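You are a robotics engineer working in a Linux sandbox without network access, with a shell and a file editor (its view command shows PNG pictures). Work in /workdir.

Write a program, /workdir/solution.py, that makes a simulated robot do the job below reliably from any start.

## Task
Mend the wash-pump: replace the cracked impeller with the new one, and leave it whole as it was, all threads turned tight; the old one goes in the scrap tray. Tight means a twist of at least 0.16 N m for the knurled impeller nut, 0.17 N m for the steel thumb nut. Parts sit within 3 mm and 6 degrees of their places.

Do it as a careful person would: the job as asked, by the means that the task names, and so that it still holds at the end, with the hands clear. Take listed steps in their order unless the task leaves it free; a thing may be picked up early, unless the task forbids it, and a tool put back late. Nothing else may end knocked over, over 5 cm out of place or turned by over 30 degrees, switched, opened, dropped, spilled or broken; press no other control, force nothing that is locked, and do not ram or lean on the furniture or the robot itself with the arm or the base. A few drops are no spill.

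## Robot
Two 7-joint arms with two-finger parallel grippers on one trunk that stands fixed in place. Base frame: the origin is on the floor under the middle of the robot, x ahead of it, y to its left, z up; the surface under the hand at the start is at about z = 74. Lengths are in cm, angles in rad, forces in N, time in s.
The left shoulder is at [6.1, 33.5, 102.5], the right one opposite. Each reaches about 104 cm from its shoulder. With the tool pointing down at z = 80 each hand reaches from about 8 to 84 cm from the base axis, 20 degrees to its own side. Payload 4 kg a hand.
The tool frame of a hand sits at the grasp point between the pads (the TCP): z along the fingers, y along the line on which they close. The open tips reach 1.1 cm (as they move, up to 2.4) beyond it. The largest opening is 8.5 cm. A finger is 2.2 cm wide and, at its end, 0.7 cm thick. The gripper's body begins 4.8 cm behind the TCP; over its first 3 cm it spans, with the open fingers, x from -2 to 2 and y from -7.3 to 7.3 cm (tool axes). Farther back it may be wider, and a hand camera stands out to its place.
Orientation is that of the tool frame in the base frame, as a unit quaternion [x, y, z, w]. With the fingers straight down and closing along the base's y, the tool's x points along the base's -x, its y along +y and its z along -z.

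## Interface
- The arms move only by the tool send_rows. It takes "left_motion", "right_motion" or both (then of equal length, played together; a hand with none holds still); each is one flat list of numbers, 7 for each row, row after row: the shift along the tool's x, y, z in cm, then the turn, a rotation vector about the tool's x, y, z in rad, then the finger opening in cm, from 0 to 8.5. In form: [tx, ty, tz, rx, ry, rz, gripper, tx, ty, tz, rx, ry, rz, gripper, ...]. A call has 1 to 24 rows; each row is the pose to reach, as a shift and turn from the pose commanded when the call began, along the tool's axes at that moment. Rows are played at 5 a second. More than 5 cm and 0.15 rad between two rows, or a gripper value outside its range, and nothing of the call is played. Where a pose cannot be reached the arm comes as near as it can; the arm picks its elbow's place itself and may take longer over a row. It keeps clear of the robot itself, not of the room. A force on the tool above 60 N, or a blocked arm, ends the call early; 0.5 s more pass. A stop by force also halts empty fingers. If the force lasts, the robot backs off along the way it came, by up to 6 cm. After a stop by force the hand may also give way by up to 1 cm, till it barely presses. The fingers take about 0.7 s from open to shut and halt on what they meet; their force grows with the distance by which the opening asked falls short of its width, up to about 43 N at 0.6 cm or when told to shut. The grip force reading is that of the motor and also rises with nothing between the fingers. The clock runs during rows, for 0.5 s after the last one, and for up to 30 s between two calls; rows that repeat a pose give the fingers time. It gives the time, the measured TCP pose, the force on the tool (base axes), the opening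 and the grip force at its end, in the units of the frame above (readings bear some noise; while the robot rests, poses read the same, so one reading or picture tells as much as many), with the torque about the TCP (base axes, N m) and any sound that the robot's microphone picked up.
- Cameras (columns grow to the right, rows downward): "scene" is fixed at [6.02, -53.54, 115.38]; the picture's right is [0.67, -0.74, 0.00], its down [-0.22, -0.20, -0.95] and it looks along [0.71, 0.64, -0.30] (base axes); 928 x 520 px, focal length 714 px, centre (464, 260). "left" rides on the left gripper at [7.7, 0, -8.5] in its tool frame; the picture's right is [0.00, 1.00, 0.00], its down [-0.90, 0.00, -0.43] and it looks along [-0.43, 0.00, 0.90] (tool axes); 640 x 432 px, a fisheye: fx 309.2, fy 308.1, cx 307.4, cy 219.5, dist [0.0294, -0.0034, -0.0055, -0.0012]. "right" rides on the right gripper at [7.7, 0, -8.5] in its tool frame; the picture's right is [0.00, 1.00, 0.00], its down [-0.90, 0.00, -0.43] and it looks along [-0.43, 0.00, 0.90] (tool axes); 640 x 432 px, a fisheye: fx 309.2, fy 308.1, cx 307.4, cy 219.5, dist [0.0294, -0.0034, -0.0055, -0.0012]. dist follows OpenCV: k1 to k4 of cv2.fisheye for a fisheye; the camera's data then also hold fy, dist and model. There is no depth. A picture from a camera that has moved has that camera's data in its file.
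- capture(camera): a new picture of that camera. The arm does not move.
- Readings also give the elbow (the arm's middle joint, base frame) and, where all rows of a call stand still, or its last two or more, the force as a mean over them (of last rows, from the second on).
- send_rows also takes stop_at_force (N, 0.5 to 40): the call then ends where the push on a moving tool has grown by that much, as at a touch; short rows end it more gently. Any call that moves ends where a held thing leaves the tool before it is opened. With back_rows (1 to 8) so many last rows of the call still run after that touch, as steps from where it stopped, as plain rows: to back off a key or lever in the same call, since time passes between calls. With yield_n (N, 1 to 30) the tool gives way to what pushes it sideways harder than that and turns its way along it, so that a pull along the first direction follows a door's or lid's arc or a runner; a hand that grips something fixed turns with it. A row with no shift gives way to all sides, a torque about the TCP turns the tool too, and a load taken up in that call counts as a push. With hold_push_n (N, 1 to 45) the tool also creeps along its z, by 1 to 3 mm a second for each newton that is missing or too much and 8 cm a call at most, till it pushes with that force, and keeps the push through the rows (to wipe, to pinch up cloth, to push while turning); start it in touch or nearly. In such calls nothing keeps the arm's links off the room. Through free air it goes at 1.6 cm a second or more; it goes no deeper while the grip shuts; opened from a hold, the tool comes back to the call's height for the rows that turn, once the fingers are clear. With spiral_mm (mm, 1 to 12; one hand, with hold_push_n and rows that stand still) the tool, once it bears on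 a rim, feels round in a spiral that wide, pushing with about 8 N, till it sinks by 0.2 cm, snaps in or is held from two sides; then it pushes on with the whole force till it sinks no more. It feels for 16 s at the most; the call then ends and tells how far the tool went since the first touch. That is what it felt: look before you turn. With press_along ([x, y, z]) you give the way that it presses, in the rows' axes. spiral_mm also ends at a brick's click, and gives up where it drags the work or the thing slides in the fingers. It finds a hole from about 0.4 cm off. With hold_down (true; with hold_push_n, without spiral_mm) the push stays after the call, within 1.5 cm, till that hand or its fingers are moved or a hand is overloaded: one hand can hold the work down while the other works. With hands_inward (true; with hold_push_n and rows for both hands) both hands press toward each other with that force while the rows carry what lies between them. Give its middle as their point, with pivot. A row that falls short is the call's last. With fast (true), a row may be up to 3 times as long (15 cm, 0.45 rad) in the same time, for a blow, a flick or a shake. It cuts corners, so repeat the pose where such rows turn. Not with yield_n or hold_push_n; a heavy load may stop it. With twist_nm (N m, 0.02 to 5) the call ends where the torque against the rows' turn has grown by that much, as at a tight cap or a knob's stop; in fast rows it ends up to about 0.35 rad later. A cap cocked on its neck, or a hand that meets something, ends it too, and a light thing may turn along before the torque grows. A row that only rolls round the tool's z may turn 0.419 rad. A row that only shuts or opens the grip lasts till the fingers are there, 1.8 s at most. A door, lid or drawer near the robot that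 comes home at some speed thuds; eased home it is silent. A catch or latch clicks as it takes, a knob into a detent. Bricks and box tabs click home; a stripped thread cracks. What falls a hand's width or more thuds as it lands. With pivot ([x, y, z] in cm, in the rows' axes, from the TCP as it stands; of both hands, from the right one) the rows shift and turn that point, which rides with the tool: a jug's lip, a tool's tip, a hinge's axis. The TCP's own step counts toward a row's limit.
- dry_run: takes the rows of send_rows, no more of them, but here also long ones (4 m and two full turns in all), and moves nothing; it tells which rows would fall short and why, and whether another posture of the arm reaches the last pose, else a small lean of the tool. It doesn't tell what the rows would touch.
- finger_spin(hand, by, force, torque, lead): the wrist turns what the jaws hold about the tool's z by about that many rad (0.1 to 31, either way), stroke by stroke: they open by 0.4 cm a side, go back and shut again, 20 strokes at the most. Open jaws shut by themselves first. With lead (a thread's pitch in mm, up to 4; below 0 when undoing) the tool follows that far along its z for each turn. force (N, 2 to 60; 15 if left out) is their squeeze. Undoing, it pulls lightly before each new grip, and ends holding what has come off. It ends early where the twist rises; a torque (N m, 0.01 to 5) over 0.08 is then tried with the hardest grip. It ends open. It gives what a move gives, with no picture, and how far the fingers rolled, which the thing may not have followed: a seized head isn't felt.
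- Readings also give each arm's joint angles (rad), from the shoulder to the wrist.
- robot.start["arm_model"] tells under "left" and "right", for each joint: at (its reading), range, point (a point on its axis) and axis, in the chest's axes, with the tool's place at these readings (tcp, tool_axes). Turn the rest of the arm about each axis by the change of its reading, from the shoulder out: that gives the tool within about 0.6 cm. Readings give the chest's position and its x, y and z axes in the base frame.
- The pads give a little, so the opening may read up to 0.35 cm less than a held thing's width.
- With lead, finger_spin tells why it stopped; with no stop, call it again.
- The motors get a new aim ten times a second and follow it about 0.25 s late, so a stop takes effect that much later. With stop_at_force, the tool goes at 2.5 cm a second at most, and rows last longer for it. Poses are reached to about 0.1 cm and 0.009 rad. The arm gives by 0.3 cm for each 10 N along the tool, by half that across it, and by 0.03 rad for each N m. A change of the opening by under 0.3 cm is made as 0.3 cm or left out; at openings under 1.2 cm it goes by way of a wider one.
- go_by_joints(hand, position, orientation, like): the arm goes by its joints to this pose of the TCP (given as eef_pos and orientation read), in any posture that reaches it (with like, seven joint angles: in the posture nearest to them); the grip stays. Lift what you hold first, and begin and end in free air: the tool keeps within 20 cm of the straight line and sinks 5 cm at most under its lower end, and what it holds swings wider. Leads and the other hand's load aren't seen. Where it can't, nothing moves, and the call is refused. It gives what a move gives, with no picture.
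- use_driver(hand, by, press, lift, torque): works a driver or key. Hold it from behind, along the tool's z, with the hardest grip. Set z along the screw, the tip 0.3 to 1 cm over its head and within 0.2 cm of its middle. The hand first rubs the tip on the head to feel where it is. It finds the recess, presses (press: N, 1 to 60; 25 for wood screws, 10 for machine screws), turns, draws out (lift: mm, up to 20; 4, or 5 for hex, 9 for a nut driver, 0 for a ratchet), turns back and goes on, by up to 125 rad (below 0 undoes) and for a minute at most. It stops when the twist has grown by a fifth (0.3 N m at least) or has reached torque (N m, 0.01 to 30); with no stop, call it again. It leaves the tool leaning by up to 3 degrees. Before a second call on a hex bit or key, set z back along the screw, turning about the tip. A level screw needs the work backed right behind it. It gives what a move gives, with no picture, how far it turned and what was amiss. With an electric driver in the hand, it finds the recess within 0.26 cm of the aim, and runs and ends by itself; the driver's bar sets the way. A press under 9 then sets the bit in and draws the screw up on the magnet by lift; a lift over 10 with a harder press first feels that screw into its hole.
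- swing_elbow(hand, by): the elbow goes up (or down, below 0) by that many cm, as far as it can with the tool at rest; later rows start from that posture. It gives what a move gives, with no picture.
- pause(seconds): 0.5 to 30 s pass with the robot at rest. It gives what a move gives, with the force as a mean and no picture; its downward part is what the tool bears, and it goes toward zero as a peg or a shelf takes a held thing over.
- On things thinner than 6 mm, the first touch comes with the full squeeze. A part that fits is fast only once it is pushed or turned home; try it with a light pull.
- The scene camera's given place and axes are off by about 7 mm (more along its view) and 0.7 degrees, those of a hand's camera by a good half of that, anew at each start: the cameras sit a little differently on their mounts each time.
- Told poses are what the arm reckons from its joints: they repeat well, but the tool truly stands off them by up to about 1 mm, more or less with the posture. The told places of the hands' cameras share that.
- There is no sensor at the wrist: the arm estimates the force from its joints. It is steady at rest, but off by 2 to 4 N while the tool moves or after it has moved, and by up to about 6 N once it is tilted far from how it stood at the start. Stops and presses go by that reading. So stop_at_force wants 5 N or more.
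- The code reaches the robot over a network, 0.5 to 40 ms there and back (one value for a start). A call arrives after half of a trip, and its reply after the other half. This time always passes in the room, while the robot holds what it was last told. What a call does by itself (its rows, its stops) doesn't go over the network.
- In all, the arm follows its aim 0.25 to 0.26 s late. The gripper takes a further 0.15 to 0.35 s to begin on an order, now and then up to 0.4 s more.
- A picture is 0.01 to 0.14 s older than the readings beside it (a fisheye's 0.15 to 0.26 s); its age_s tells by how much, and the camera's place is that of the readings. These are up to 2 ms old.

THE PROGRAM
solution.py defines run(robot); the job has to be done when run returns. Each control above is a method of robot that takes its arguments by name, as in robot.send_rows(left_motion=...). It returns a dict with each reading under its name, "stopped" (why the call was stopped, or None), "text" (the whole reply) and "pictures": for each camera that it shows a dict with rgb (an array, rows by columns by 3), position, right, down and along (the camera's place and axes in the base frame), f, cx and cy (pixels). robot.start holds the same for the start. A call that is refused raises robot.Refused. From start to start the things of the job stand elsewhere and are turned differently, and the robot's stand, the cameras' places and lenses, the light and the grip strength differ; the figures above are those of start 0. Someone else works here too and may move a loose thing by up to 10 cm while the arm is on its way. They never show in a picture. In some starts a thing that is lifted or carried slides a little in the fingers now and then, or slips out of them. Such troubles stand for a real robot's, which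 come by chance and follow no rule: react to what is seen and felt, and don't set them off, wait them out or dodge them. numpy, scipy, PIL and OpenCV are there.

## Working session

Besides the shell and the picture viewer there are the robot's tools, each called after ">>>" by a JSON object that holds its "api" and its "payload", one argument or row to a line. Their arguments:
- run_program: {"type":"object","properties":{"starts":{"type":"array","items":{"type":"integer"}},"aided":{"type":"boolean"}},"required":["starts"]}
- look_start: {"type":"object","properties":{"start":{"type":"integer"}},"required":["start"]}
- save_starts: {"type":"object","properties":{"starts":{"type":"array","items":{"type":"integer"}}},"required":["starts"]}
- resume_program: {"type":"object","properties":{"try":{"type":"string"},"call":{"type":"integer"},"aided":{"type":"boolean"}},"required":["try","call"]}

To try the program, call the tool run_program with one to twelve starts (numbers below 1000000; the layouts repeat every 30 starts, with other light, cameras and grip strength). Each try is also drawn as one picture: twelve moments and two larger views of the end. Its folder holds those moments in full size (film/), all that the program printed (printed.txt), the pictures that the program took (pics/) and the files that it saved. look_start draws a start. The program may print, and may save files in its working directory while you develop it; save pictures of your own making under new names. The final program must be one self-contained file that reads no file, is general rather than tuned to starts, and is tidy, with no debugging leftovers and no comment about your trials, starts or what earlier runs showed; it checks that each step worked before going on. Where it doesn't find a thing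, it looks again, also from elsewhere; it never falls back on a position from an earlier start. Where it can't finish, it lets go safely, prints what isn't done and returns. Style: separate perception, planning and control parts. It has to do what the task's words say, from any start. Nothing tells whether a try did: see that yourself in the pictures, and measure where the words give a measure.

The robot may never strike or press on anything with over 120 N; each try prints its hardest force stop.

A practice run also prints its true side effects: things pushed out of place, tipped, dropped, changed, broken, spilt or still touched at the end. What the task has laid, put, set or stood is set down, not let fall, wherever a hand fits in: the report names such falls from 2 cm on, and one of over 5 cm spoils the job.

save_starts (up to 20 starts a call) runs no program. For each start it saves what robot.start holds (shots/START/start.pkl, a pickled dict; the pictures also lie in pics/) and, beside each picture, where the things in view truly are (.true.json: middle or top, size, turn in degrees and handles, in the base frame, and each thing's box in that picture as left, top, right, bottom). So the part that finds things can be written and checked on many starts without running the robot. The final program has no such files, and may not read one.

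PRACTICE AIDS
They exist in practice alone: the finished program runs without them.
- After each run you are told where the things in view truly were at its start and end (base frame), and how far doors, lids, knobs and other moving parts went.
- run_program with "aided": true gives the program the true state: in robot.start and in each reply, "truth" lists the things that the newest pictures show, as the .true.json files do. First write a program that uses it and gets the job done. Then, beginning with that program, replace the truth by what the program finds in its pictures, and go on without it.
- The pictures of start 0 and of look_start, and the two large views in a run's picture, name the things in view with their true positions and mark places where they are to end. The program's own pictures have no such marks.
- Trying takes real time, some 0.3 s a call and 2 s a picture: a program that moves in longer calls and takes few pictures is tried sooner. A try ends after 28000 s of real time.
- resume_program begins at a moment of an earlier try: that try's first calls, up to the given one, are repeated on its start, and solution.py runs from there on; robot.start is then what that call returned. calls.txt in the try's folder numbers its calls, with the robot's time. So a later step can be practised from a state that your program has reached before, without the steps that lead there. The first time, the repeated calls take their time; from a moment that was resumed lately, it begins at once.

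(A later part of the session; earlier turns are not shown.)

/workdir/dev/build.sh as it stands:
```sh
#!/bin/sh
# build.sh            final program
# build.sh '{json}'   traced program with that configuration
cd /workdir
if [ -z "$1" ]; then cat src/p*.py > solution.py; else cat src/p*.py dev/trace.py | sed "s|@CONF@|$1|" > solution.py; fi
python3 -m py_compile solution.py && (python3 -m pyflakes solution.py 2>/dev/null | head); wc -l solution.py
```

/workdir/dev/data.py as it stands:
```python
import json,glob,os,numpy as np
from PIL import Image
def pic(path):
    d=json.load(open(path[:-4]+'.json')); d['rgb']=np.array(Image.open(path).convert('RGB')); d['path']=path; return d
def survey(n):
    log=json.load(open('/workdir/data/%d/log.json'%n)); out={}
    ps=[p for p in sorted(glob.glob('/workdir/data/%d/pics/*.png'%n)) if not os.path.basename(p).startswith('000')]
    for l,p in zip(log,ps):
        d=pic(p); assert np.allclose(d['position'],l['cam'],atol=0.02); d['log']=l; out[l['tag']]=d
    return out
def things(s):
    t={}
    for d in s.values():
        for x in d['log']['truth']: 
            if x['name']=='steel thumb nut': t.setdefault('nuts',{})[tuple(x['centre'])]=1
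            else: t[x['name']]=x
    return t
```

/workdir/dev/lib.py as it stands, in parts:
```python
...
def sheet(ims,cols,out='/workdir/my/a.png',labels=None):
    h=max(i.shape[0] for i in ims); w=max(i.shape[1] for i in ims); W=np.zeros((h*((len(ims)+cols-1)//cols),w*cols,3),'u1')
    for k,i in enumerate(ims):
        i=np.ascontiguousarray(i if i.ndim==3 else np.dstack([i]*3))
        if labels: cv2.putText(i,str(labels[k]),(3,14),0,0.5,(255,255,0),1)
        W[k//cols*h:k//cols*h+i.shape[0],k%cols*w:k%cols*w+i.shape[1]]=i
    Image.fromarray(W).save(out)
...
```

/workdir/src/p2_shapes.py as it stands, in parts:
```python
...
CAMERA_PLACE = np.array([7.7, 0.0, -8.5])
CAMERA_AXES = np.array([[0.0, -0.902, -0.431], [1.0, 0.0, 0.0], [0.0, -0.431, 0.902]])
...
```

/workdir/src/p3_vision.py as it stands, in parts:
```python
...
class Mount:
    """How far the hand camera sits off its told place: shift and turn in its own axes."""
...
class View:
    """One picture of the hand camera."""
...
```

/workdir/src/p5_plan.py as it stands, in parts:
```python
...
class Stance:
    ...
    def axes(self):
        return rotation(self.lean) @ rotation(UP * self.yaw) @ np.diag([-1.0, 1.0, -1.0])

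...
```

>>> {"api": "run_program", "payload": {
  "starts": [4,13,10,16],
  "aided": true
}}

```text
start 4: the program ran to its end; ended at 1104 s after 641 calls; force stops 0; side effects: none; picture: runs/050_start4/film.png
truly, at the start (base frame, cm): wash pump motor middle [70.2, -17.2, 80.0], turned -123.0 degrees; new impeller middle [62.8, -41.9, 74.9], turned -107.0 degrees; diffuser ring middle [70.2, -17.2, 82.6], turned -123.0 degrees; pump cover middle [70.4, -17.3, 86.2], turned -123.0 degrees; steel thumb nut middle [75.0, -20.3, 84.9], turned -123.0 degrees; steel thumb nut middle [70.5, -11.4, 84.9], turned -123.0 degrees; steel thumb nut middle [65.0, -19.9, 84.9], turned -123.0 degrees; scrap top [74.5, 7.1, 74.4], turned -87.0 degrees
truly, at the end (base frame, cm): wash pump motor middle [67.4, -19.2, 80.0], turned -123.0 degrees; new impeller middle [62.8, -41.9, 74.9], turned -107.0 degrees; diffuser ring middle [67.4, -19.3, 82.6], turned -123.0 degrees; pump cover middle [67.6, -19.4, 86.2], turned -123.0 degrees; steel thumb nut middle [72.2, -22.4, 84.9], turned -123.0 degrees; steel thumb nut middle [67.7, -13.4, 84.9], turned -123.0 degrees; steel thumb nut middle [54.3, -24.2, 74.7], turned 147.0 degrees; scrap top [74.5, 7.1, 74.4], turned -87.0 degrees
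truly, parts that move: white mailer left lid wing turns from 90 (shut) to 0 (open) degrees: 0 at the start, 0 to 0 on the way, 0 at the end; white mailer tuck flap turns from 90 (shut) to 0 (open) degrees: -0 at the start, -0 to -0 on the way, -0 at the end; white mailer lid turns from 90 (shut) to 0 (open) degrees: -0 at the start, -0 to -0 on the way, -0 at the end; white mailer back wall turns from 90 (shut) to 0 (open) degrees: -0 at the start, -0 to -0 on the way, -0 at the end; white mailer right lid wing turns from 90 (shut) to 0 (open) degrees: 0 at the start, 0 to 0 on the way, 0 at the end
The pump is mended.

start 13: the program ran to its end; ended at 511 s after 298 calls; force stops 0; side effects: none; picture: runs/050_start13/film.png
truly, at the start (base frame, cm): wash pump motor middle [71.0, -10.9, 80.0], turned -98.0 degrees; new impeller middle [69.6, -22.9, 74.9], turned -67.0 degrees; diffuser ring middle [71.0, -10.9, 82.6], turned -98.0 degrees; pump cover middle [71.2, -11.0, 86.2], turned -98.0 degrees; steel thumb nut middle [76.7, -11.8, 84.9], turned -98.0 degrees; steel thumb nut middle [68.8, -5.6, 84.9], turned -98.0 degrees; steel thumb nut middle [67.4, -15.5, 84.9], turned -98.0 degrees; scrap top [70.1, 17.3, 74.4], turned -123.0 degrees; scrap tray middle [70.1, 17.3, 75.4], turned -123.0 degrees
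truly, at the end (base frame, cm): wash pump motor middle [63.9, -9.1, 80.0], turned -97.0 degrees; new impeller middle [69.6, -22.9, 74.9], turned -67.0 degrees; diffuser ring middle [63.9, -9.2, 82.6], turned -97.0 degrees; pump cover middle [64.1, -9.2, 86.2], turned -97.0 degrees; steel thumb nut middle [69.6, -9.8, 84.9], turned -97.0 degrees; steel thumb nut middle [61.6, -3.8, 84.9], turned -97.0 degrees; steel thumb nut middle [63.1, -20.1, 75.2], turned 137.0 degrees; scrap top [70.1, 17.3, 74.4], turned -123.0 degrees
Trying again (thumb nut 1: the fingers met something on their way down).
Trying again (thumb nut 1: the fingers met something on their way down).
Trying again (thumb nut 1: the fingers met something on their way down).
Trying again (thumb nut 1: the fingers met something on their way down).
Trying again (thumb nut 1: the fingers met something on their way down).
Trying again (thumb nut 1: the fingers met something on their way down).
Stopped: thumb nut 1: the fingers met something on their way down.
Not done: take off the thumb nut 1.

start 10: the program ran to its end; ended at 1547 s after 918 calls; force stops 0; side effects: none; picture: runs/050_start10/film.png
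truly, at the start (base frame, cm): wash pump motor middle [65.1, -8.9, 80.0], turned -128.0 degrees; new impeller middle [58.9, -35.8, 74.9], turned -90.0 degrees; diffuser ring middle [65.1, -8.9, 82.6], turned -128.0 degrees; pump cover middle [65.3, -9.1, 86.2], turned -128.0 degrees; knurled impeller nut middle [65.1, -8.9, 85.1], turned -128.0 degrees; steel thumb nut middle [69.7, -12.5, 84.9], turned -128.0 degrees; steel thumb nut middle [65.9, -3.2, 84.9], turned -128.0 degrees; steel thumb nut middle [59.8, -11.1, 84.9], turned -128.0 degrees; scrap top [74.5, 17.6, 74.4], turned -92.0 degrees
truly, at the end (base frame, cm): wash pump motor middle [64.1, -9.4, 80.0], turned -130.0 degrees; new impeller middle [58.9, -35.8, 74.9], turned -90.0 degrees; diffuser ring middle [64.1, -9.4, 82.6], turned -130.0 degrees; pump cover middle [64.3, -9.5, 86.2], turned -130.0 degrees; knurled impeller nut middle [64.1, -9.4, 85.1], turned -130.0 degrees; steel thumb nut middle [68.6, -13.1, 84.9], turned -130.0 degrees; steel thumb nut middle [65.1, -3.7, 84.9], turned -130.0 degrees; steel thumb nut middle [57.5, -25.7, 74.7], turned -142.0 degrees; scrap top [74.5, 17.6, 74.4], turned -92.0 degrees
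The pump is mended.

start 16: the program ran to its end; ended at 1518 s after 854 calls; force stops 0; side effects: none; picture: runs/050_start16/film.png
truly, at the start (base frame, cm): wash pump motor middle [74.4, -24.0, 80.0], turned -26.0 degrees; new impeller middle [82.2, -36.2, 74.9], turned -80.0 degrees; diffuser ring middle [74.4, -24.0, 82.6], turned -26.0 degrees; pump cover middle [74.5, -23.8, 86.2], turned -26.0 degrees; knurled impeller nut middle [74.4, -24.0, 85.1], turned -26.0 degrees; steel thumb nut middle [77.0, -18.8, 84.9], turned -26.0 degrees; steel thumb nut middle [68.6, -24.4, 84.9], turned -26.0 degrees; steel thumb nut middle [77.6, -28.9, 84.9], turned -26.0 degrees; scrap top [65.2, -3.4, 74.4], turned -72.0 degrees; scrap tray middle [65.2, -3.4, 75.4], turned -72.0 degrees
truly, at the end (base frame, cm): wash pump motor middle [68.1, -24.0, 80.0], turned -26.0 degrees; new impeller middle [82.2, -36.2, 74.9], turned -80.0 degrees; diffuser ring middle [68.1, -24.0, 82.6], turned -26.0 degrees; pump cover middle [68.2, -23.8, 86.2], turned -26.0 degrees; knurled impeller nut middle [68.1, -24.0, 85.1], turned -26.0 degrees; steel thumb nut middle [70.7, -18.8, 84.9], turned -26.0 degrees; steel thumb nut middle [62.3, -24.4, 84.9], turned -26.0 degrees; steel thumb nut middle [69.2, -52.1, 74.7], turned 100.0 degrees; scrap top [65.2, -3.4, 74.4], turned -72.0 degrees
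The pump is mended.
```

```bash
cd /workdir; for s in 13 10; do echo "=== $s"; awk '/== STEP 2/{p=1} p' runs/050_start$s/trace.txt | grep -E "LAID|UPRIGHT|NOT ON| search |^.{12}!|hover_over|put_down|close_on" | tail -n +8 | cut -c1-175 | head -48; done
```

```text
=== 13
 106  211.5 close_on thumb nut 1 P[60.37 -13.85 84.80] 173.1/0.0 None -> None p[60.4, -13.88, 87.53] F[-0.7, -0.7, 0.1] op 2.47 23.0 turns 6.02 true [60.4, -13.8, 85.5] -102/0
 120  237.2 put_down thumb nut 1 [63.20 -22.00 74.00] -> None 
 125  241.7 hover_over thumb nut 1 None -> S(-4.15 0.00) 
 132  249.7 close_on thumb nut 1 P[63.18 -21.88 74.00] -132.6/0.0 -> None p[63.23, -21.9, 76.86] F[1.4, 1.7, 1.8] op 2.47 22.8 turns 6.88 true [63.3, -21.8, 74.7] -42/0
 183  334.3 search thumb nut 1 P[62.00 -21.60 74.00] 0.0/0.0 -> None P[62.93 -20.26 74.00] 47.4/0.0 lie 2 true [63.1, -20.1, 75.2] 137/90
 187  357.8 hover_over thumb nut 1 None -> S(-3.89 0.00) 
 208  386.4 hover_over thumb nut 1 None -> S(-3.91 0.00) 
 230  415.5 hover_over thumb nut 1 None -> S(-3.92 0.00) 
 251  443.8 hover_over thumb nut 1 None -> S(-3.91 0.00) 
 272  472.5 hover_over thumb nut 1 None -> S(-3.91 0.00) 
 294  501.7 hover_over thumb nut 1 None -> S(-3.91 0.00) 
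=== 10
 116  210.7 close_on thumb nut 1 P[58.61 -11.37 84.80] 140.1/0.0 None -> None p[58.63, -11.45, 87.63] F[0.9, -1.3, 2.2] op 2.49 26.9 turns 6.02 true [58.7, -11.4, 85.5] -135/0
 130  236.7 put_down thumb nut 1 [57.20 -20.00 74.00] -> None 
 135  241.3 hover_over thumb nut 1 None -> S(-4.73 0.00) 
 142  249.0 close_on thumb nut 1 P[57.13 -19.91 74.00] 164.1/0.0 -> None p[57.17, -19.96, 76.78] F[0.2, -0.7, -0.3] op 2.49 27.1 turns 6.88 true [57.2, -20.0, 74.7] -111/0
 192  334.6 search thumb nut 1 P[58.80 -22.40 74.00] 0.0/0.0 -> None P[59.68 -21.18 74.00] 47.7/0.0 lie 2 true [59.9, -21.0, 75.2] -42/90
 196  355.6 hover_over thumb nut 1 None -> S(-3.88 0.00) 
 203  363.8 close_on thumb nut 1 P[59.70 -21.15 74.00] 46.1/0.0 -> None p[59.76, -20.92, 76.9] F[3.4, -4.9, 7.3] op 1.39 28.4 turns 6.88 true [59.9, -21.0, 75.2] -42/90
 211  376.4 LAID thumb nut 1 [-5.5 10.5  0. ] skew 0.42
 223  390.8 search thumb nut 1 P[61.51 -21.00 74.05] -17.3/0.5 -> None P[61.18 -21.15 74.00] -16.7/0.0 lie 2 true [61.4, -21.3, 75.2] -106/90
 228  406.4 hover_over thumb nut 1 None -> S(-5.27 0.00) 
 233  413.4 close_on thumb nut 1 P[61.21 -21.25 74.00] -17.6/0.0 -> None p[61.18, -21.27, 76.79] F[1.1, 0.1, 0.0] op 1.39 28.1 turns 6.88 true [61.2, -21.2, 75.2] -122/90
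 244  426.1 put_down thumb nut 1 [57.20 -20.00 74.00] -> None 
 246  427.4 hover_over thumb nut 1 None -> S(-5.01 0.00) 
 249  432.8 close_on thumb nut 1 P[57.01 -19.91 74.00] -17.2/0.0 -> None p[57.01, -19.91, 76.77] F[1.6, 0.6, 0.1] op 1.39 29.2 turns 6.88 true [57.0, -19.9, 75.2] -107/90
 260  445.4 put_down thumb nut 1 [56.40 -23.20 74.00] -> None 
 265  451.9 hover_over thumb nut 1 None -> S(-3.45 0.00) 
 267  456.0 close_on thumb nut 1 P[56.18 -23.08 74.00] -18.2/0.0 -> None p[56.16, -23.03, 76.79] F[-1.0, -0.3, 2.3] op 2.49 35.0 turns 6.88 true [56.4, -23.1, 75.2] -107/90
 291  493.2 search thumb nut 1 P[58.40 -22.80 74.00] 0.0/0.0 -> None P[58.88 -21.73 74.00] 0.0/0.0 lie 1 true [59.0, -21.7, 74.7] -127/180
 294  501.7 hover_over thumb nut 1 None -> S(-4.97 0.20) 
 297  507.3 close_on thumb nut 1 P[58.93 -21.72 74.00] 0.0/0.0 -> None p[58.87, -21.94, 76.72] F[-0.1, 0.8, 0.6] op 2.49 26.7 turns 6.88 true [58.9, -21.8, 74.7] -127/180
 320  544.2 search thumb nut 1 P[58.40 -22.80 74.00] 0.0/0.0 -> None P[58.57 -23.26 74.00] 0.0/0.0 lie 0 true [58.7, -23.3, 74.7] -79/0
 323  551.9 hover_over thumb nut 1 None -> S(-4.97 0.00) 
 326  557.6 close_on thumb nut 1 P[58.63 -23.20 74.00] 0.0/0.0 -> None p[58.57, -23.21, 76.77] F[1.3, 2.1, 0.7] op 2.49 20.3 turns 6.88 true [58.6, -23.2, 74.7] -78/0
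 327  558.7 UPRIGHT thumb nut 1
 334  568.2 put_down thumb nut 1 [56.40 -23.20 74.00] -> None 
 336  569.5 hover_over thumb nut 1 None -> S(-4.98 0.00) 
 339  574.9 close_on thumb nut 1 P[56.34 -23.23 74.00] -0.1/0.0 -> None p[56.34, -23.24, 76.8] F[0.5, 0.1, 0.7] op 2.44 20.7 turns 6.88 true [56.3, -23.2, 74.7] -76/0
 390  661.9 search thumb nut 1 P[58.40 -22.80 74.00] 0.0/0.0 -> None P[59.23 -21.53 74.00] 44.5/0.0 lie 2 true [59.5, -21.4, 75.2] 135/90
 394  685.6 hover_over thumb nut 1 None -> S(-3.94 0.00) 
 397  691.1 close_on thumb nut 1 P[59.28 -21.57 74.00] 43.5/0.0 -> None p[59.22, -21.57, 76.78] F[0.1, -0.5, 0.7] op 1.39 29.1 turns 6.88 true [59.3, -21.6, 75.2] 134/90
 405  703.6 LAID thumb nut 1 [-3.2  9.3  0. ] skew 0.26
 449  772.9 search thumb nut 1 P[60.60 -18.54 73.99] -26.0/0.1 -> None P[60.37 -18.42 74.00] -25.6/0.0 lie 2 true [60.6, -18.5, 75.2] 65/90
 453  796.0 hover_over thumb nut 1 None -> S(-5.42 0.00) 
 459  803.7 close_on thumb nut 1 P[60.37 -18.51 74.00] -25.6/0.0 -> None p[60.32, -18.49, 76.74] F[1.1, 1.4, 3.0] op 1.39 28.3 turns 0.00 true [60.4, -18.4, 75.2] 49/90
 468  815.4 put_down thumb nut 1 [56.40 -23.20 74.00] -> None 
 473  822.2 hover_over thumb nut 1 None -> S(-3.38 0.00) 
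 480  830.0 close_on thumb nut 1 P[56.19 -23.00 74.00] -25.5/0.0 -> None p[56.18, -23.03, 76.81] F[0.3, -0.9, 1.4] op 2.64 35.0 turns 0.00 true [56.5, -23.1, 75.2] 65/90
 488  840.4 put_down thumb nut 1 [57.60 -25.60 74.00] -> None 
 493  844.5 hover_over thumb nut 1 None -> S(-3.59 0.00) 
 499  851.5 close_on thumb nut 1 P[57.67 -25.71 74.00] -23.2/0.0 -> None p[57.63, -25.7, 76.85] F[0.8, 0.0, 1.0] op 2.49 35.5 turns 0.00 true [57.9, -25.8, 75.2] 64/90
 522  886.3 search thumb nut 1 P[59.20 -23.60 74.00] 0.0/0.0 -> None P[59.89 -22.89 74.00] 0.0/0.0 lie 1 true [60.0, -22.9, 74.7] 176/180
 525  894.7 hover_over thumb nut 1 None -> S(-4.97 0.20) 
 528  901.0 close_on thumb nut 1 P[59.92 -22.85 74.00] 0.0/0.0 -> None p[59.9, -23.07, 76.7] F[-0.2, 0.2, 0.8] op 2.44 20.5 turns 0.00 true [59.9, -22.9, 74.7] 176/180
 553  939.2 search thumb nut 1 P[59.20 -23.60 74.00] 0.0/0.0 -> None P[60.48 -22.08 74.00] 44.2/0.0 lie 2 true [60.5, -22.2, 75.2] -46/90
 557  949.9 hover_over thumb nut 1 None -> S(-2.37 0.20) 
 560  955.7 close_on thumb nut 1 P[60.45 -22.11 74.00] 43.3/0.0 -> None p[60.3, -22.25, 76.93] F[-0.2, -0.5, 1.8] op 2.49 34.7 turns 0.00 true [60.4, -22.1, 75.2] -46/90
 583  988.3 search thumb nut 1 P[59.20 -23.60 74.00] 0.0/0.0 -> None P[59.94 -22.76 74.00] 0.0/0.0 lie 0 true [60.1, -22.8, 74.7] -81/0
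 587  995.8 hover_over thumb nut 1 None -> S(-4.97 0.00) 
```

```bash
cd /workdir; dev/build.sh; cp -r src src_051; awk 'length>120' solution.py; grep -nE "open\(|_CONF|truth|pickle" solution.py
```

```text
2156 solution.py
```

>>> {"api": "run_program", "payload": {
  "starts": [156,157,158,159,160,161,162,163,164,165]
}}

```text
start 156: the program ran to its end; ended at 558 s after 267 calls; force stops 0; side effects: wp cover is still touched; picture: runs/051_start156/film.png
truly, at the start (base frame, cm): wash pump motor middle [73.3, -31.7, 80.3], turned -123.0 degrees; new impeller middle [77.7, -39.6, 74.9], turned -125.0 degrees; diffuser ring middle [73.2, -31.6, 82.9], turned -123.0 degrees; pump cover middle [73.2, -31.6, 86.5], turned -123.0 degrees; steel thumb nut middle [77.9, -34.7, 85.5], turned -123.0 degrees; steel thumb nut middle [73.4, -25.8, 85.0], turned -123.0 degrees; steel thumb nut middle [67.9, -34.1, 85.0], turned -123.0 degrees; scrap top [76.0, -8.3, 74.4], turned 111.0 degrees; scrap tray middle [76.0, -8.3, 75.4], turned 111.0 degrees
truly, at the end (base frame, cm): wash pump motor middle [68.5, -25.0, 80.0], turned -121.0 degrees; new impeller middle [77.5, -39.4, 74.9], turned -124.0 degrees; thrust collar middle [68.5, -25.0, 84.1], turned -121.0 degrees; diffuser ring middle [68.5, -25.1, 82.6], turned -121.0 degrees; pump cover middle [66.9, -44.6, 81.2], turned -122.0 degrees; knurled impeller nut middle [68.5, -25.0, 85.1], turned -121.0 degrees; steel thumb nut middle [66.1, -5.1, 74.7], turned -179.0 degrees; steel thumb nut middle [76.4, -34.8, 74.7], turned -53.0 degrees; steel thumb nut middle [65.9, 3.3, 74.7], turned 180.0 degrees; cracked impeller middle [68.5, -25.0, 82.8], turned -121.0 degrees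; scrap top [76.0, -8.3, 74.4], turned 111.0 degrees; wash pump leaflet middle [97.2, -26.6, 87.3], turned -90.0 degrees; scrap tray middle [76.0, -8.3, 75.4], turned 111.0 degrees; striped tea towel middle [95.1, -77.0, 75.1], its own corners [[76.7, -57.8, 75.1], [71.2, -87.3, 75.1], [112.6, -95.5, 75.1], [118.1, -66.0, 75.1]], 100% lying open
truly, parts that move: white mailer tuck flap turns from 90 (shut) to 0 (open) degrees: -0 at the start, -0 to -0 on the way, -0 at the end
Trying again (cover: something lies on its berth).
Stopped: there is no room for the cover.
Not done: take off the cover; take off the diffuser ring; take off the knurled impeller nut; take off the thrust collar; put the cracked impeller in the scrap tray; fit the new impeller; fit the thrust collar; fit the knurled impeller nut; fit the diffuser ring; fit the cover; fit the thumb nut 1; fit the thumb nut 2; fit the thumb nut 3; put the pump back in its place; look over the finished pump.
The hand could not be taken clear: there is no room for the cover.

start 157: the program ran to its end; ended at 1856 s after 1101 calls; force stops 0; side effects: none; picture: runs/051_start157/film.png
truly, at the start (base frame, cm): wash pump motor middle [67.9, -11.9, 80.8], turned -50.0 degrees; new impeller middle [62.6, -13.2, 74.9], turned -98.0 degrees; diffuser ring middle [68.2, -11.6, 83.4], turned -50.0 degrees; pump cover middle [68.7, -11.2, 86.9], turned -50.0 degrees; knurled impeller nut middle [68.4, -11.4, 85.9], turned -50.0 degrees; steel thumb nut middle [72.8, -7.8, 84.8], turned -50.0 degrees; steel thumb nut middle [63.0, -9.4, 86.1], turned -50.0 degrees; steel thumb nut middle [69.4, -17.1, 86.1], turned -50.0 degrees; scrap top [62.6, 18.7, 74.4], turned -113.0 degrees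; scrap tray middle [62.6, 18.7, 75.4], turned -113.0 degrees
truly, at the end (base frame, cm): wash pump motor middle [68.0, -11.8, 80.0], turned -49.0 degrees; diffuser ring middle [68.1, -11.8, 82.6], turned -49.0 degrees; pump cover middle [68.3, -11.6, 86.2], turned -50.0 degrees; knurled impeller nut middle [68.0, -11.8, 85.1], turned -20.0 degrees; steel thumb nut middle [72.4, -8.1, 84.9], turned -144.0 degrees; steel thumb nut middle [62.6, -9.9, 84.9], turned -150.0 degrees; steel thumb nut middle [69.1, -17.5, 84.8], turned -166.0 degrees; cracked impeller middle [61.6, 18.0, 75.3], turned 68.0 degrees; scrap top [62.6, 18.7, 74.4], turned -113.0 degrees
truly, parts that move: white mailer tuck flap turns from 90 (shut) to 0 (open) degrees: -0 at the start, -0 to -0 on the way, -0 at the end; white mailer left lid wing turns from 90 (shut) to 0 (open) degrees: 0 at the start, 0 to 0 on the way, 0 at the end; white mailer lid turns from 90 (shut) to 0 (open) degrees: -0 at the start, -0 to -0 on the way, -0 at the end
Trying again (pump: stopped in row 11 (right hand): the held thing left the tool; the commanded pose is now the measured one).
The knurled impeller nut takes a twist of 0.42 N m.
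The thumb nut 1 takes a twist of 0.32 N m.
Trying again (thumb nut 2: stopped in row 4 (right hand): the held thing left the tool; the commanded pose is now the measured one).
The thumb nut 2 takes a twist of 0.31 N m.
The thumb nut 3 takes a twist of 0.30 N m.
Trying again (pump: stopped in row 8 (right hand): the held thing left the tool; the commanded pose is now the measured one).
The pump is mended.

start 158: the program ran to its end; ended at 289 s after 159 calls; force stops 0; side effects: none; picture: runs/051_start158/film.png
truly, at the start (base frame, cm): wash pump motor middle [67.1, -29.1, 80.8], turned -88.0 degrees; new impeller middle [63.4, -35.8, 76.1], turned -55.0 degrees; diffuser ring middle [67.1, -28.8, 83.4], turned -88.0 degrees; pump cover middle [67.3, -28.4, 86.9], turned -88.0 degrees; steel thumb nut middle [72.9, -28.4, 85.6], turned -88.0 degrees; steel thumb nut middle [64.0, -23.7, 85.1], turned -88.0 degrees; steel thumb nut middle [64.3, -33.7, 86.2], turned -88.0 degrees; scrap top [70.4, -3.4, 74.4], turned 141.0 degrees; scrap tray middle [70.4, -3.4, 75.4], turned 141.0 degrees
truly, at the end (base frame, cm): wash pump motor middle [66.1, -28.8, 80.8], turned -99.0 degrees; new impeller middle [61.3, -34.6, 76.1], turned -72.0 degrees; diffuser ring middle [66.1, -28.5, 83.4], turned -99.0 degrees; pump cover middle [66.4, -28.1, 86.9], turned -99.0 degrees; steel thumb nut middle [71.9, -29.1, 85.6], turned -99.0 degrees; steel thumb nut middle [64.1, -22.8, 85.1], turned -99.0 degrees; steel thumb nut middle [62.6, -32.7, 86.2], turned -99.0 degrees; scrap top [70.4, -3.4, 74.4], turned 141.0 degrees
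Stopped: something is stuck under the pump.
Not done: make room for the work; take off the thumb nut 1; take off the thumb nut 2; take off the thumb nut 3; take off the cover; take off the diffuser ring; take off the knurled impeller nut; take off the thrust collar; put the cracked impeller in the scrap tray; fit the new impeller; fit the thrust collar; fit the knurled impeller nut; fit the diffuser ring; fit the cover; fit the thumb nut 1; fit the thumb nut 2; fit the thumb nut 3; put the pump back in its place; look over the finished pump.

start 159: the program ran to its end; ended at 1853 s after 1083 calls; force stops 0; side effects: none; picture: runs/051_start159/film.png
truly, at the start (base frame, cm): wash pump motor middle [64.9, -28.4, 80.0], turned -108.0 degrees; new impeller middle [62.0, -38.2, 74.9], turned -74.0 degrees; diffuser ring middle [64.9, -28.4, 82.6], turned -108.0 degrees; pump cover middle [65.1, -28.5, 86.2], turned -108.0 degrees; steel thumb nut middle [70.4, -30.2, 84.9], turned -108.0 degrees; steel thumb nut middle [63.7, -22.7, 84.9], turned -108.0 degrees; steel thumb nut middle [60.6, -32.3, 84.9], turned -108.0 degrees; scrap top [66.4, 4.9, 74.4], turned 145.0 degrees; scrap tray middle [66.4, 4.9, 75.4], turned 145.0 degrees
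truly, at the end (base frame, cm): wash pump motor middle [65.0, -28.4, 80.0], turned -105.0 degrees; new impeller middle [64.9, -28.4, 82.8], turned -69.0 degrees; diffuser ring middle [65.1, -28.3, 82.6], turned -105.0 degrees; pump cover middle [65.2, -28.5, 86.2], turned -106.0 degrees; steel thumb nut middle [70.6, -29.9, 84.9], turned -160.0 degrees; steel thumb nut middle [63.5, -22.8, 84.9], turned 115.0 degrees; steel thumb nut middle [60.9, -32.5, 84.8], turned 90.0 degrees; cracked impeller middle [64.8, 3.7, 75.3], turned 22.0 degrees; scrap top [66.4, 4.9, 74.4], turned 145.0 degrees
truly, parts that move: white mailer left lid wing turns from 90 (shut) to 0 (open) degrees: 0 at the start, 0 to 0 on the way, 0 at the end; white mailer tuck flap turns from 90 (shut) to 0 (open) degrees: -0 at the start, -0 to -0 on the way, -0 at the end; white mailer lid turns from 90 (shut) to 0 (open) degrees: -0 at the start, -0 to -0 on the way, -0 at the end
Trying again (new impeller: it is not in the fingers).
The knurled impeller nut takes a twist of 0.32 N m.
The thumb nut 1 takes a twist of 0.38 N m.
The thumb nut 2 takes a twist of 0.34 N m.
The thumb nut 3 takes a twist of 0.37 N m.
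The pump is mended.

start 160: the program ran to its end; ended at 1666 s after 934 calls; force stops 0; side effects: none; picture: runs/051_start160/film.png
truly, at the start (base frame, cm): wash pump motor middle [65.1, -8.9, 80.0], turned -128.0 degrees; new impeller middle [58.9, -35.8, 74.9], turned -90.0 degrees; diffuser ring middle [65.1, -8.9, 82.6], turned -128.0 degrees; pump cover middle [65.3, -9.1, 86.2], turned -128.0 degrees; steel thumb nut middle [69.7, -12.5, 84.9], turned -128.0 degrees; steel thumb nut middle [65.9, -3.2, 84.9], turned -128.0 degrees; steel thumb nut middle [59.8, -11.1, 84.9], turned -128.0 degrees; scrap top [74.5, 17.6, 74.4], turned -92.0 degrees
truly, at the end (base frame, cm): wash pump motor middle [64.1, -9.6, 80.0], turned -129.0 degrees; new impeller middle [64.2, -9.5, 82.8], turned -91.0 degrees; diffuser ring middle [64.3, -9.5, 82.6], turned -129.0 degrees; pump cover middle [64.4, -9.8, 86.2], turned -129.0 degrees; steel thumb nut middle [68.7, -13.2, 84.9], turned 165.0 degrees; steel thumb nut middle [65.1, -3.8, 84.9], turned 29.0 degrees; steel thumb nut middle [58.7, -11.6, 84.8], turned 46.0 degrees; cracked impeller middle [73.2, 16.5, 75.3], turned 107.0 degrees; scrap top [74.5, 17.6, 74.4], turned -92.0 degrees
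truly, parts that move: white mailer tuck flap turns from 90 (shut) to 0 (open) degrees: -0 at the start, -0 to -0 on the way, -0 at the end; white mailer left lid wing turns from 90 (shut) to 0 (open) degrees: 0 at the start, 0 to 0 on the way, 0 at the end; white mailer lid turns from 90 (shut) to 0 (open) degrees: -0 at the start, -0 to -0 on the way, -0 at the end; white mailer left back ear turns from 90 (shut) to 0 (open) degrees: 0 at the start, 0 to 0 on the way, 0 at the end; white mailer right lid wing turns from 90 (shut) to 0 (open) degrees: 0 at the start, 0 to 0 on the way, 0 at the end; white mailer back wall turns from 90 (shut) to 0 (open) degrees: -0 at the start, -0 to -0 on the way, -0 at the end
The knurled impeller nut takes a twist of 0.32 N m.
The thumb nut 1 takes a twist of 0.32 N m.
The thumb nut 2 takes a twist of 0.26 N m.
The thumb nut 3 takes a twist of 0.36 N m.
The pump is mended.

start 161: the program ran to its end; ended at 1838 s after 1050 calls; force stops 0; side effects: none; picture: runs/051_start161/film.png
truly, at the start (base frame, cm): wash pump motor middle [63.5, 1.8, 80.0], turned -84.0 degrees; new impeller middle [61.6, -25.4, 74.9], turned -92.0 degrees; diffuser ring middle [63.5, 1.8, 82.6], turned -84.0 degrees; pump cover middle [63.8, 1.8, 86.2], turned -84.0 degrees; steel thumb nut middle [69.3, 2.4, 84.9], turned -84.0 degrees; steel thumb nut middle [60.1, 6.4, 84.9], turned -84.0 degrees; steel thumb nut middle [61.2, -3.5, 84.9], turned -84.0 degrees; scrap top [78.9, 11.4, 74.4], turned -87.0 degrees; wash pump leaflet middle [89.6, -19.2, 87.3], turned -96.0 degrees; scrap tray middle [78.9, 11.4, 75.4], turned -87.0 degrees
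truly, at the end (base frame, cm): wash pump motor middle [63.8, 1.9, 80.0], turned -82.0 degrees; new impeller middle [63.8, 1.9, 82.8], turned -94.0 degrees; diffuser ring middle [63.9, 1.9, 82.6], turned -82.0 degrees; pump cover middle [64.1, 1.9, 86.2], turned -83.0 degrees; steel thumb nut middle [69.5, 2.6, 84.9], turned -153.0 degrees; steel thumb nut middle [60.2, 6.4, 84.9], turned -153.0 degrees; steel thumb nut middle [61.6, -3.5, 84.8], turned 135.0 degrees; cracked impeller middle [77.3, 10.6, 75.3], turned 167.0 degrees; scrap top [78.9, 11.4, 74.4], turned -87.0 degrees
truly, parts that move: white mailer tuck flap turns from 90 (shut) to 0 (open) degrees: -0 at the start, -0 to -0 on the way, -0 at the end; white mailer left lid wing turns from 90 (shut) to 0 (open) degrees: 0 at the start, 0 to 0 on the way, 0 at the end; white mailer lid turns from 90 (shut) to 0 (open) degrees: -0 at the start, -0 to -0 on the way, -0 at the end; white mailer left back ear turns from 90 (shut) to 0 (open) degrees: 0 at the start, 0 to 0 on the way, 0 at the end
The knurled impeller nut takes a twist of 0.41 N m.
The thumb nut 1 takes a twist of 0.39 N m.
The thumb nut 2 takes a twist of 0.33 N m.
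The thumb nut 3 takes a twist of 0.30 N m.
The pump is mended.

start 162: the program ran to its end; ended at 1751 s after 996 calls; force stops 0; side effects: none; picture: runs/051_start162/film.png
truly, at the start (base frame, cm): wash pump motor middle [70.6, -34.5, 80.0], turned -71.0 degrees; new impeller middle [61.6, -41.2, 74.9], turned -86.0 degrees; diffuser ring middle [70.6, -34.5, 82.6], turned -71.0 degrees; pump cover middle [70.8, -34.4, 86.2], turned -71.0 degrees; steel thumb nut middle [76.1, -32.6, 84.9], turned -71.0 degrees; steel thumb nut middle [66.2, -30.7, 84.9], turned -71.0 degrees; steel thumb nut middle [69.5, -40.2, 84.9], turned -71.0 degrees; scrap top [73.0, -4.5, 74.4], turned 12.0 degrees
truly, at the end (base frame, cm): wash pump motor middle [71.1, -34.6, 80.0], turned -70.0 degrees; new impeller middle [71.1, -34.5, 82.8], turned -87.0 degrees; diffuser ring middle [71.1, -34.4, 82.6], turned -70.0 degrees; pump cover middle [71.4, -34.5, 86.2], turned -71.0 degrees; steel thumb nut middle [76.5, -32.6, 84.9], turned 174.0 degrees; steel thumb nut middle [66.6, -30.8, 84.9], turned 154.0 degrees; steel thumb nut middle [70.0, -40.3, 84.8], turned -2.0 degrees; cracked impeller middle [71.7, -5.1, 75.3], turned -90.0 degrees; scrap top [73.0, -4.5, 74.4], turned 12.0 degrees
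truly, parts that move: white mailer left lid wing turns from 90 (shut) to 0 (open) degrees: 0 at the start, 0 to 0 on the way, 0 at the end; white mailer tuck flap turns from 90 (shut) to 0 (open) degrees: -0 at the start, -0 to -0 on the way, -0 at the end; white mailer lid turns from 90 (shut) to 0 (open) degrees: -0 at the start, -0 to -0 on the way, -0 at the end
The knurled impeller nut takes a twist of 0.31 N m.
The thumb nut 1 takes a twist of 0.25 N m.
The thumb nut 2 takes a twist of 0.23 N m.
The thumb nut 3 takes a twist of 0.39 N m.
The pump is mended.

start 163: the program ran to its end; ended at 1820 s after 1041 calls; force stops 0; side effects: none; picture: runs/051_start163/film.png
truly, at the start (base frame, cm): wash pump motor middle [71.0, -10.9, 80.0], turned -98.0 degrees; new impeller middle [69.6, -22.9, 74.9], turned -67.0 degrees; diffuser ring middle [71.0, -10.9, 82.6], turned -98.0 degrees; pump cover middle [71.2, -11.0, 86.2], turned -98.0 degrees; steel thumb nut middle [76.7, -11.8, 84.9], turned -98.0 degrees; steel thumb nut middle [68.8, -5.5, 84.9], turned -98.0 degrees; steel thumb nut middle [67.4, -15.5, 84.9], turned -98.0 degrees; scrap top [70.1, 17.3, 74.4], turned -123.0 degrees; scrap tray middle [70.1, 17.3, 75.4], turned -123.0 degrees
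truly, at the end (base frame, cm): wash pump motor middle [71.2, -10.8, 80.0], turned -98.0 degrees; new impeller middle [71.2, -10.8, 82.8], turned -66.0 degrees; diffuser ring middle [71.4, -10.8, 82.6], turned -98.0 degrees; pump cover middle [71.5, -10.9, 86.2], turned -98.0 degrees; steel thumb nut middle [77.0, -11.5, 84.9], turned 87.0 degrees; steel thumb nut middle [69.0, -5.4, 84.9], turned -159.0 degrees; steel thumb nut middle [67.7, -15.4, 84.8], turned -66.0 degrees; cracked impeller middle [69.1, 16.5, 75.3], turned 153.0 degrees; scrap top [70.1, 17.3, 74.4], turned -123.0 degrees
truly, parts that move: white mailer tuck flap turns from 90 (shut) to 0 (open) degrees: -0 at the start, -0 to -0 on the way, -0 at the end; white mailer left lid wing turns from 90 (shut) to 0 (open) degrees: 0 at the start, 0 to 0 on the way, 0 at the end; white mailer lid turns from 90 (shut) to 0 (open) degrees: -0 at the start, -0 to -0 on the way, -0 at the end; white mailer right lid wing turns from 90 (shut) to 0 (open) degrees: 0 at the start, 0 to 0 on the way, 0 at the end
The knurled impeller nut takes a twist of 0.39 N m.
The thumb nut 1 takes a twist of 0.35 N m.
The thumb nut 2 takes a twist of 0.36 N m.
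The thumb nut 3 takes a twist of 0.39 N m.
The pump is mended.

start 164: the program ran to its end; ended at 1710 s after 986 calls; force stops 0; side effects: none; picture: runs/051_start164/film.png
truly, at the start (base frame, cm): wash pump motor middle [66.6, -6.2, 80.0], turned -86.0 degrees; new impeller middle [72.7, -20.2, 74.9], turned -80.0 degrees; diffuser ring middle [66.6, -6.2, 82.6], turned -86.0 degrees; pump cover middle [66.8, -6.2, 86.2], turned -86.0 degrees; steel thumb nut middle [72.3, -5.9, 84.9], turned -86.0 degrees; steel thumb nut middle [63.3, -1.4, 84.9], turned -86.0 degrees; steel thumb nut middle [64.0, -11.4, 84.9], turned -86.0 degrees; scrap top [68.7, 12.0, 74.4], turned -109.0 degrees; scrap tray middle [68.7, 12.0, 75.4], turned -109.0 degrees
truly, at the end (base frame, cm): wash pump motor middle [66.8, -5.9, 80.0], turned -86.0 degrees; new impeller middle [66.8, -5.9, 82.8], turned -81.0 degrees; diffuser ring middle [66.9, -5.8, 82.6], turned -86.0 degrees; pump cover middle [67.1, -6.0, 86.2], turned -87.0 degrees; steel thumb nut middle [72.6, -5.5, 84.9], turned 160.0 degrees; steel thumb nut middle [63.6, -1.1, 84.9], turned -165.0 degrees; steel thumb nut middle [64.2, -11.1, 84.8], turned -26.0 degrees; cracked impeller middle [67.4, 11.3, 75.3], turned -124.0 degrees; scrap top [68.7, 12.0, 74.4], turned -109.0 degrees
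truly, parts that move: white mailer tuck flap turns from 90 (shut) to 0 (open) degrees: -0 at the start, -0 to -0 on the way, -0 at the end; white mailer left lid wing turns from 90 (shut) to 0 (open) degrees: 0 at the start, 0 to 0 on the way, 0 at the end; white mailer lid turns from 90 (shut) to 0 (open) degrees: -0 at the start, -0 to -0 on the way, -0 at the end; white mailer left back ear turns from 90 (shut) to 0 (open) degrees: 0 at the start, 0 to 0 on the way, 0 at the end
The knurled impeller nut takes a twist of 0.44 N m.
The thumb nut 1 takes a twist of 0.34 N m.
The thumb nut 2 takes a twist of 0.35 N m.
The thumb nut 3 takes a twist of 0.42 N m.
The pump is mended.

start 165: the program ran to its end; ended at 1694 s after 939 calls; force stops 0; side effects: none; picture: runs/051_start165/film.png
truly, at the start (base frame, cm): wash pump motor middle [67.6, -14.7, 80.0], turned -124.0 degrees; new impeller middle [60.1, -41.0, 74.9], turned -112.0 degrees; diffuser ring middle [67.6, -14.7, 82.6], turned -124.0 degrees; pump cover middle [67.8, -14.9, 86.2], turned -124.0 degrees; knurled impeller nut middle [67.6, -14.7, 85.1], turned -124.0 degrees; steel thumb nut middle [72.4, -18.0, 84.9], turned -124.0 degrees; steel thumb nut middle [68.0, -8.9, 84.9], turned -124.0 degrees; steel thumb nut middle [62.4, -17.3, 84.9], turned -124.0 degrees; scrap top [69.5, 4.3, 74.4], turned -83.0 degrees; scrap tray middle [69.5, 4.3, 75.4], turned -83.0 degrees
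truly, at the end (base frame, cm): wash pump motor middle [65.7, -14.0, 80.0], turned -124.0 degrees; new impeller middle [65.8, -14.0, 82.8], turned -113.0 degrees; diffuser ring middle [65.9, -14.0, 82.6], turned -125.0 degrees; pump cover middle [66.0, -14.2, 86.2], turned -125.0 degrees; knurled impeller nut middle [65.7, -14.0, 85.1], turned 144.0 degrees; steel thumb nut middle [70.5, -17.3, 84.9], turned 154.0 degrees; steel thumb nut middle [66.2, -8.2, 84.9], turned 106.0 degrees; steel thumb nut middle [60.5, -16.5, 84.8], turned 34.0 degrees; cracked impeller middle [68.5, 3.4, 75.3], turned 105.0 degrees; scrap top [69.5, 4.3, 74.4], turned -83.0 degrees
truly, parts that move: white mailer left lid wing turns from 90 (shut) to 0 (open) degrees: 0 at the start, 0 to 0 on the way, 0 at the end; white mailer tuck flap turns from 90 (shut) to 0 (open) degrees: -0 at the start, -0 to -0 on the way, -0 at the end; white mailer lid turns from 90 (shut) to 0 (open) degrees: -0 at the start, -0 to -0 on the way, -0 at the end; white mailer right lid wing turns from 90 (shut) to 0 (open) degrees: 0 at the start, 0 to 0 on the way, 0 at the end
The knurled impeller nut takes a twist of 0.43 N m.
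The thumb nut 1 takes a twist of 0.39 N m.
The thumb nut 2 takes a twist of 0.26 N m.
The thumb nut 3 takes a twist of 0.39 N m.
The pump is mended.
```

```bash
cd /workdir; cat > dev/t_156.py <<'E'
exec(open('/workdir/dev/lib.py').read())
R='/workdir/runs/051_start156/pics/'
ns=sorted(int(f.split('_')[0]) for f in os.listdir(R) if f.endswith('right.png'))
def tcp(v): A=v.told.axes@CAMERA_AXES.T; return v.told.origin-A@CAMERA_PLACE
V={n:View(pic(R+'%03d_right.png'%n),8.5,Mount()) for n in ns}
print('; '.join('%d %s'%(n,tcp(V[n]).round(1).tolist()) for n in ns))
pick=ns[1:3]+ns[-4:]
sheet([(V[n].rgb*255).astype('u1') for n in pick],3,labels=pick)
E
python3 dev/t_156.py; tail -12 runs/051_start156/calls.txt; ls runs/051_start156/film
```

```text
0 [41.8, -34.7, 106.9]; 7 [56.0, -31.9, 105.9]; 11 [56.0, -2.1, 105.8]; 15 [70.8, -31.8, 97.0]; 18 [70.8, -31.9, 96.2]; 22 [70.8, -31.9, 95.4]; 26 [70.8, -32.0, 94.7]; 30 [72.2, -31.5, 93.7]; 55 [67.5, -25.1, 96.8]; 58 [67.6, -25.2, 96.2]; 62 [67.5, -25.2, 95.4]; 65 [67.5, -25.1, 94.8]; 72 [63.4, -27.8, 91.6]; 145 [65.9, 3.3, 81.2]; 153 [73.4, -28.0, 91.5]; 223 [66.0, -5.1, 81.2]; 229 [68.6, -19.2, 91.4]; 293 [76.3, -34.8, 81.2]; 298 [68.4, -25.1, 93.7]; 309 [66.7, -44.3, 80.6]
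256 536.6 s capture
257 539.6 s send_rows
258 540.9 s send_rows
259 544.7 s send_rows
260 549.3 s send_rows
261 550.0 s send_rows
262 550.8 s send_rows
263 553.8 s send_rows
264 555.0 s send_rows
265 556.0 s pause
266 556.1 s capture
267 557.5 s send_rows
00_0s.png
01_30s.png
02_54s.png
03_77s.png
04_112s.png
05_139s.png
06_178s.png
07_226s.png
08_288s.png
09_362s.png
10_451s.png
11_558s.png
```

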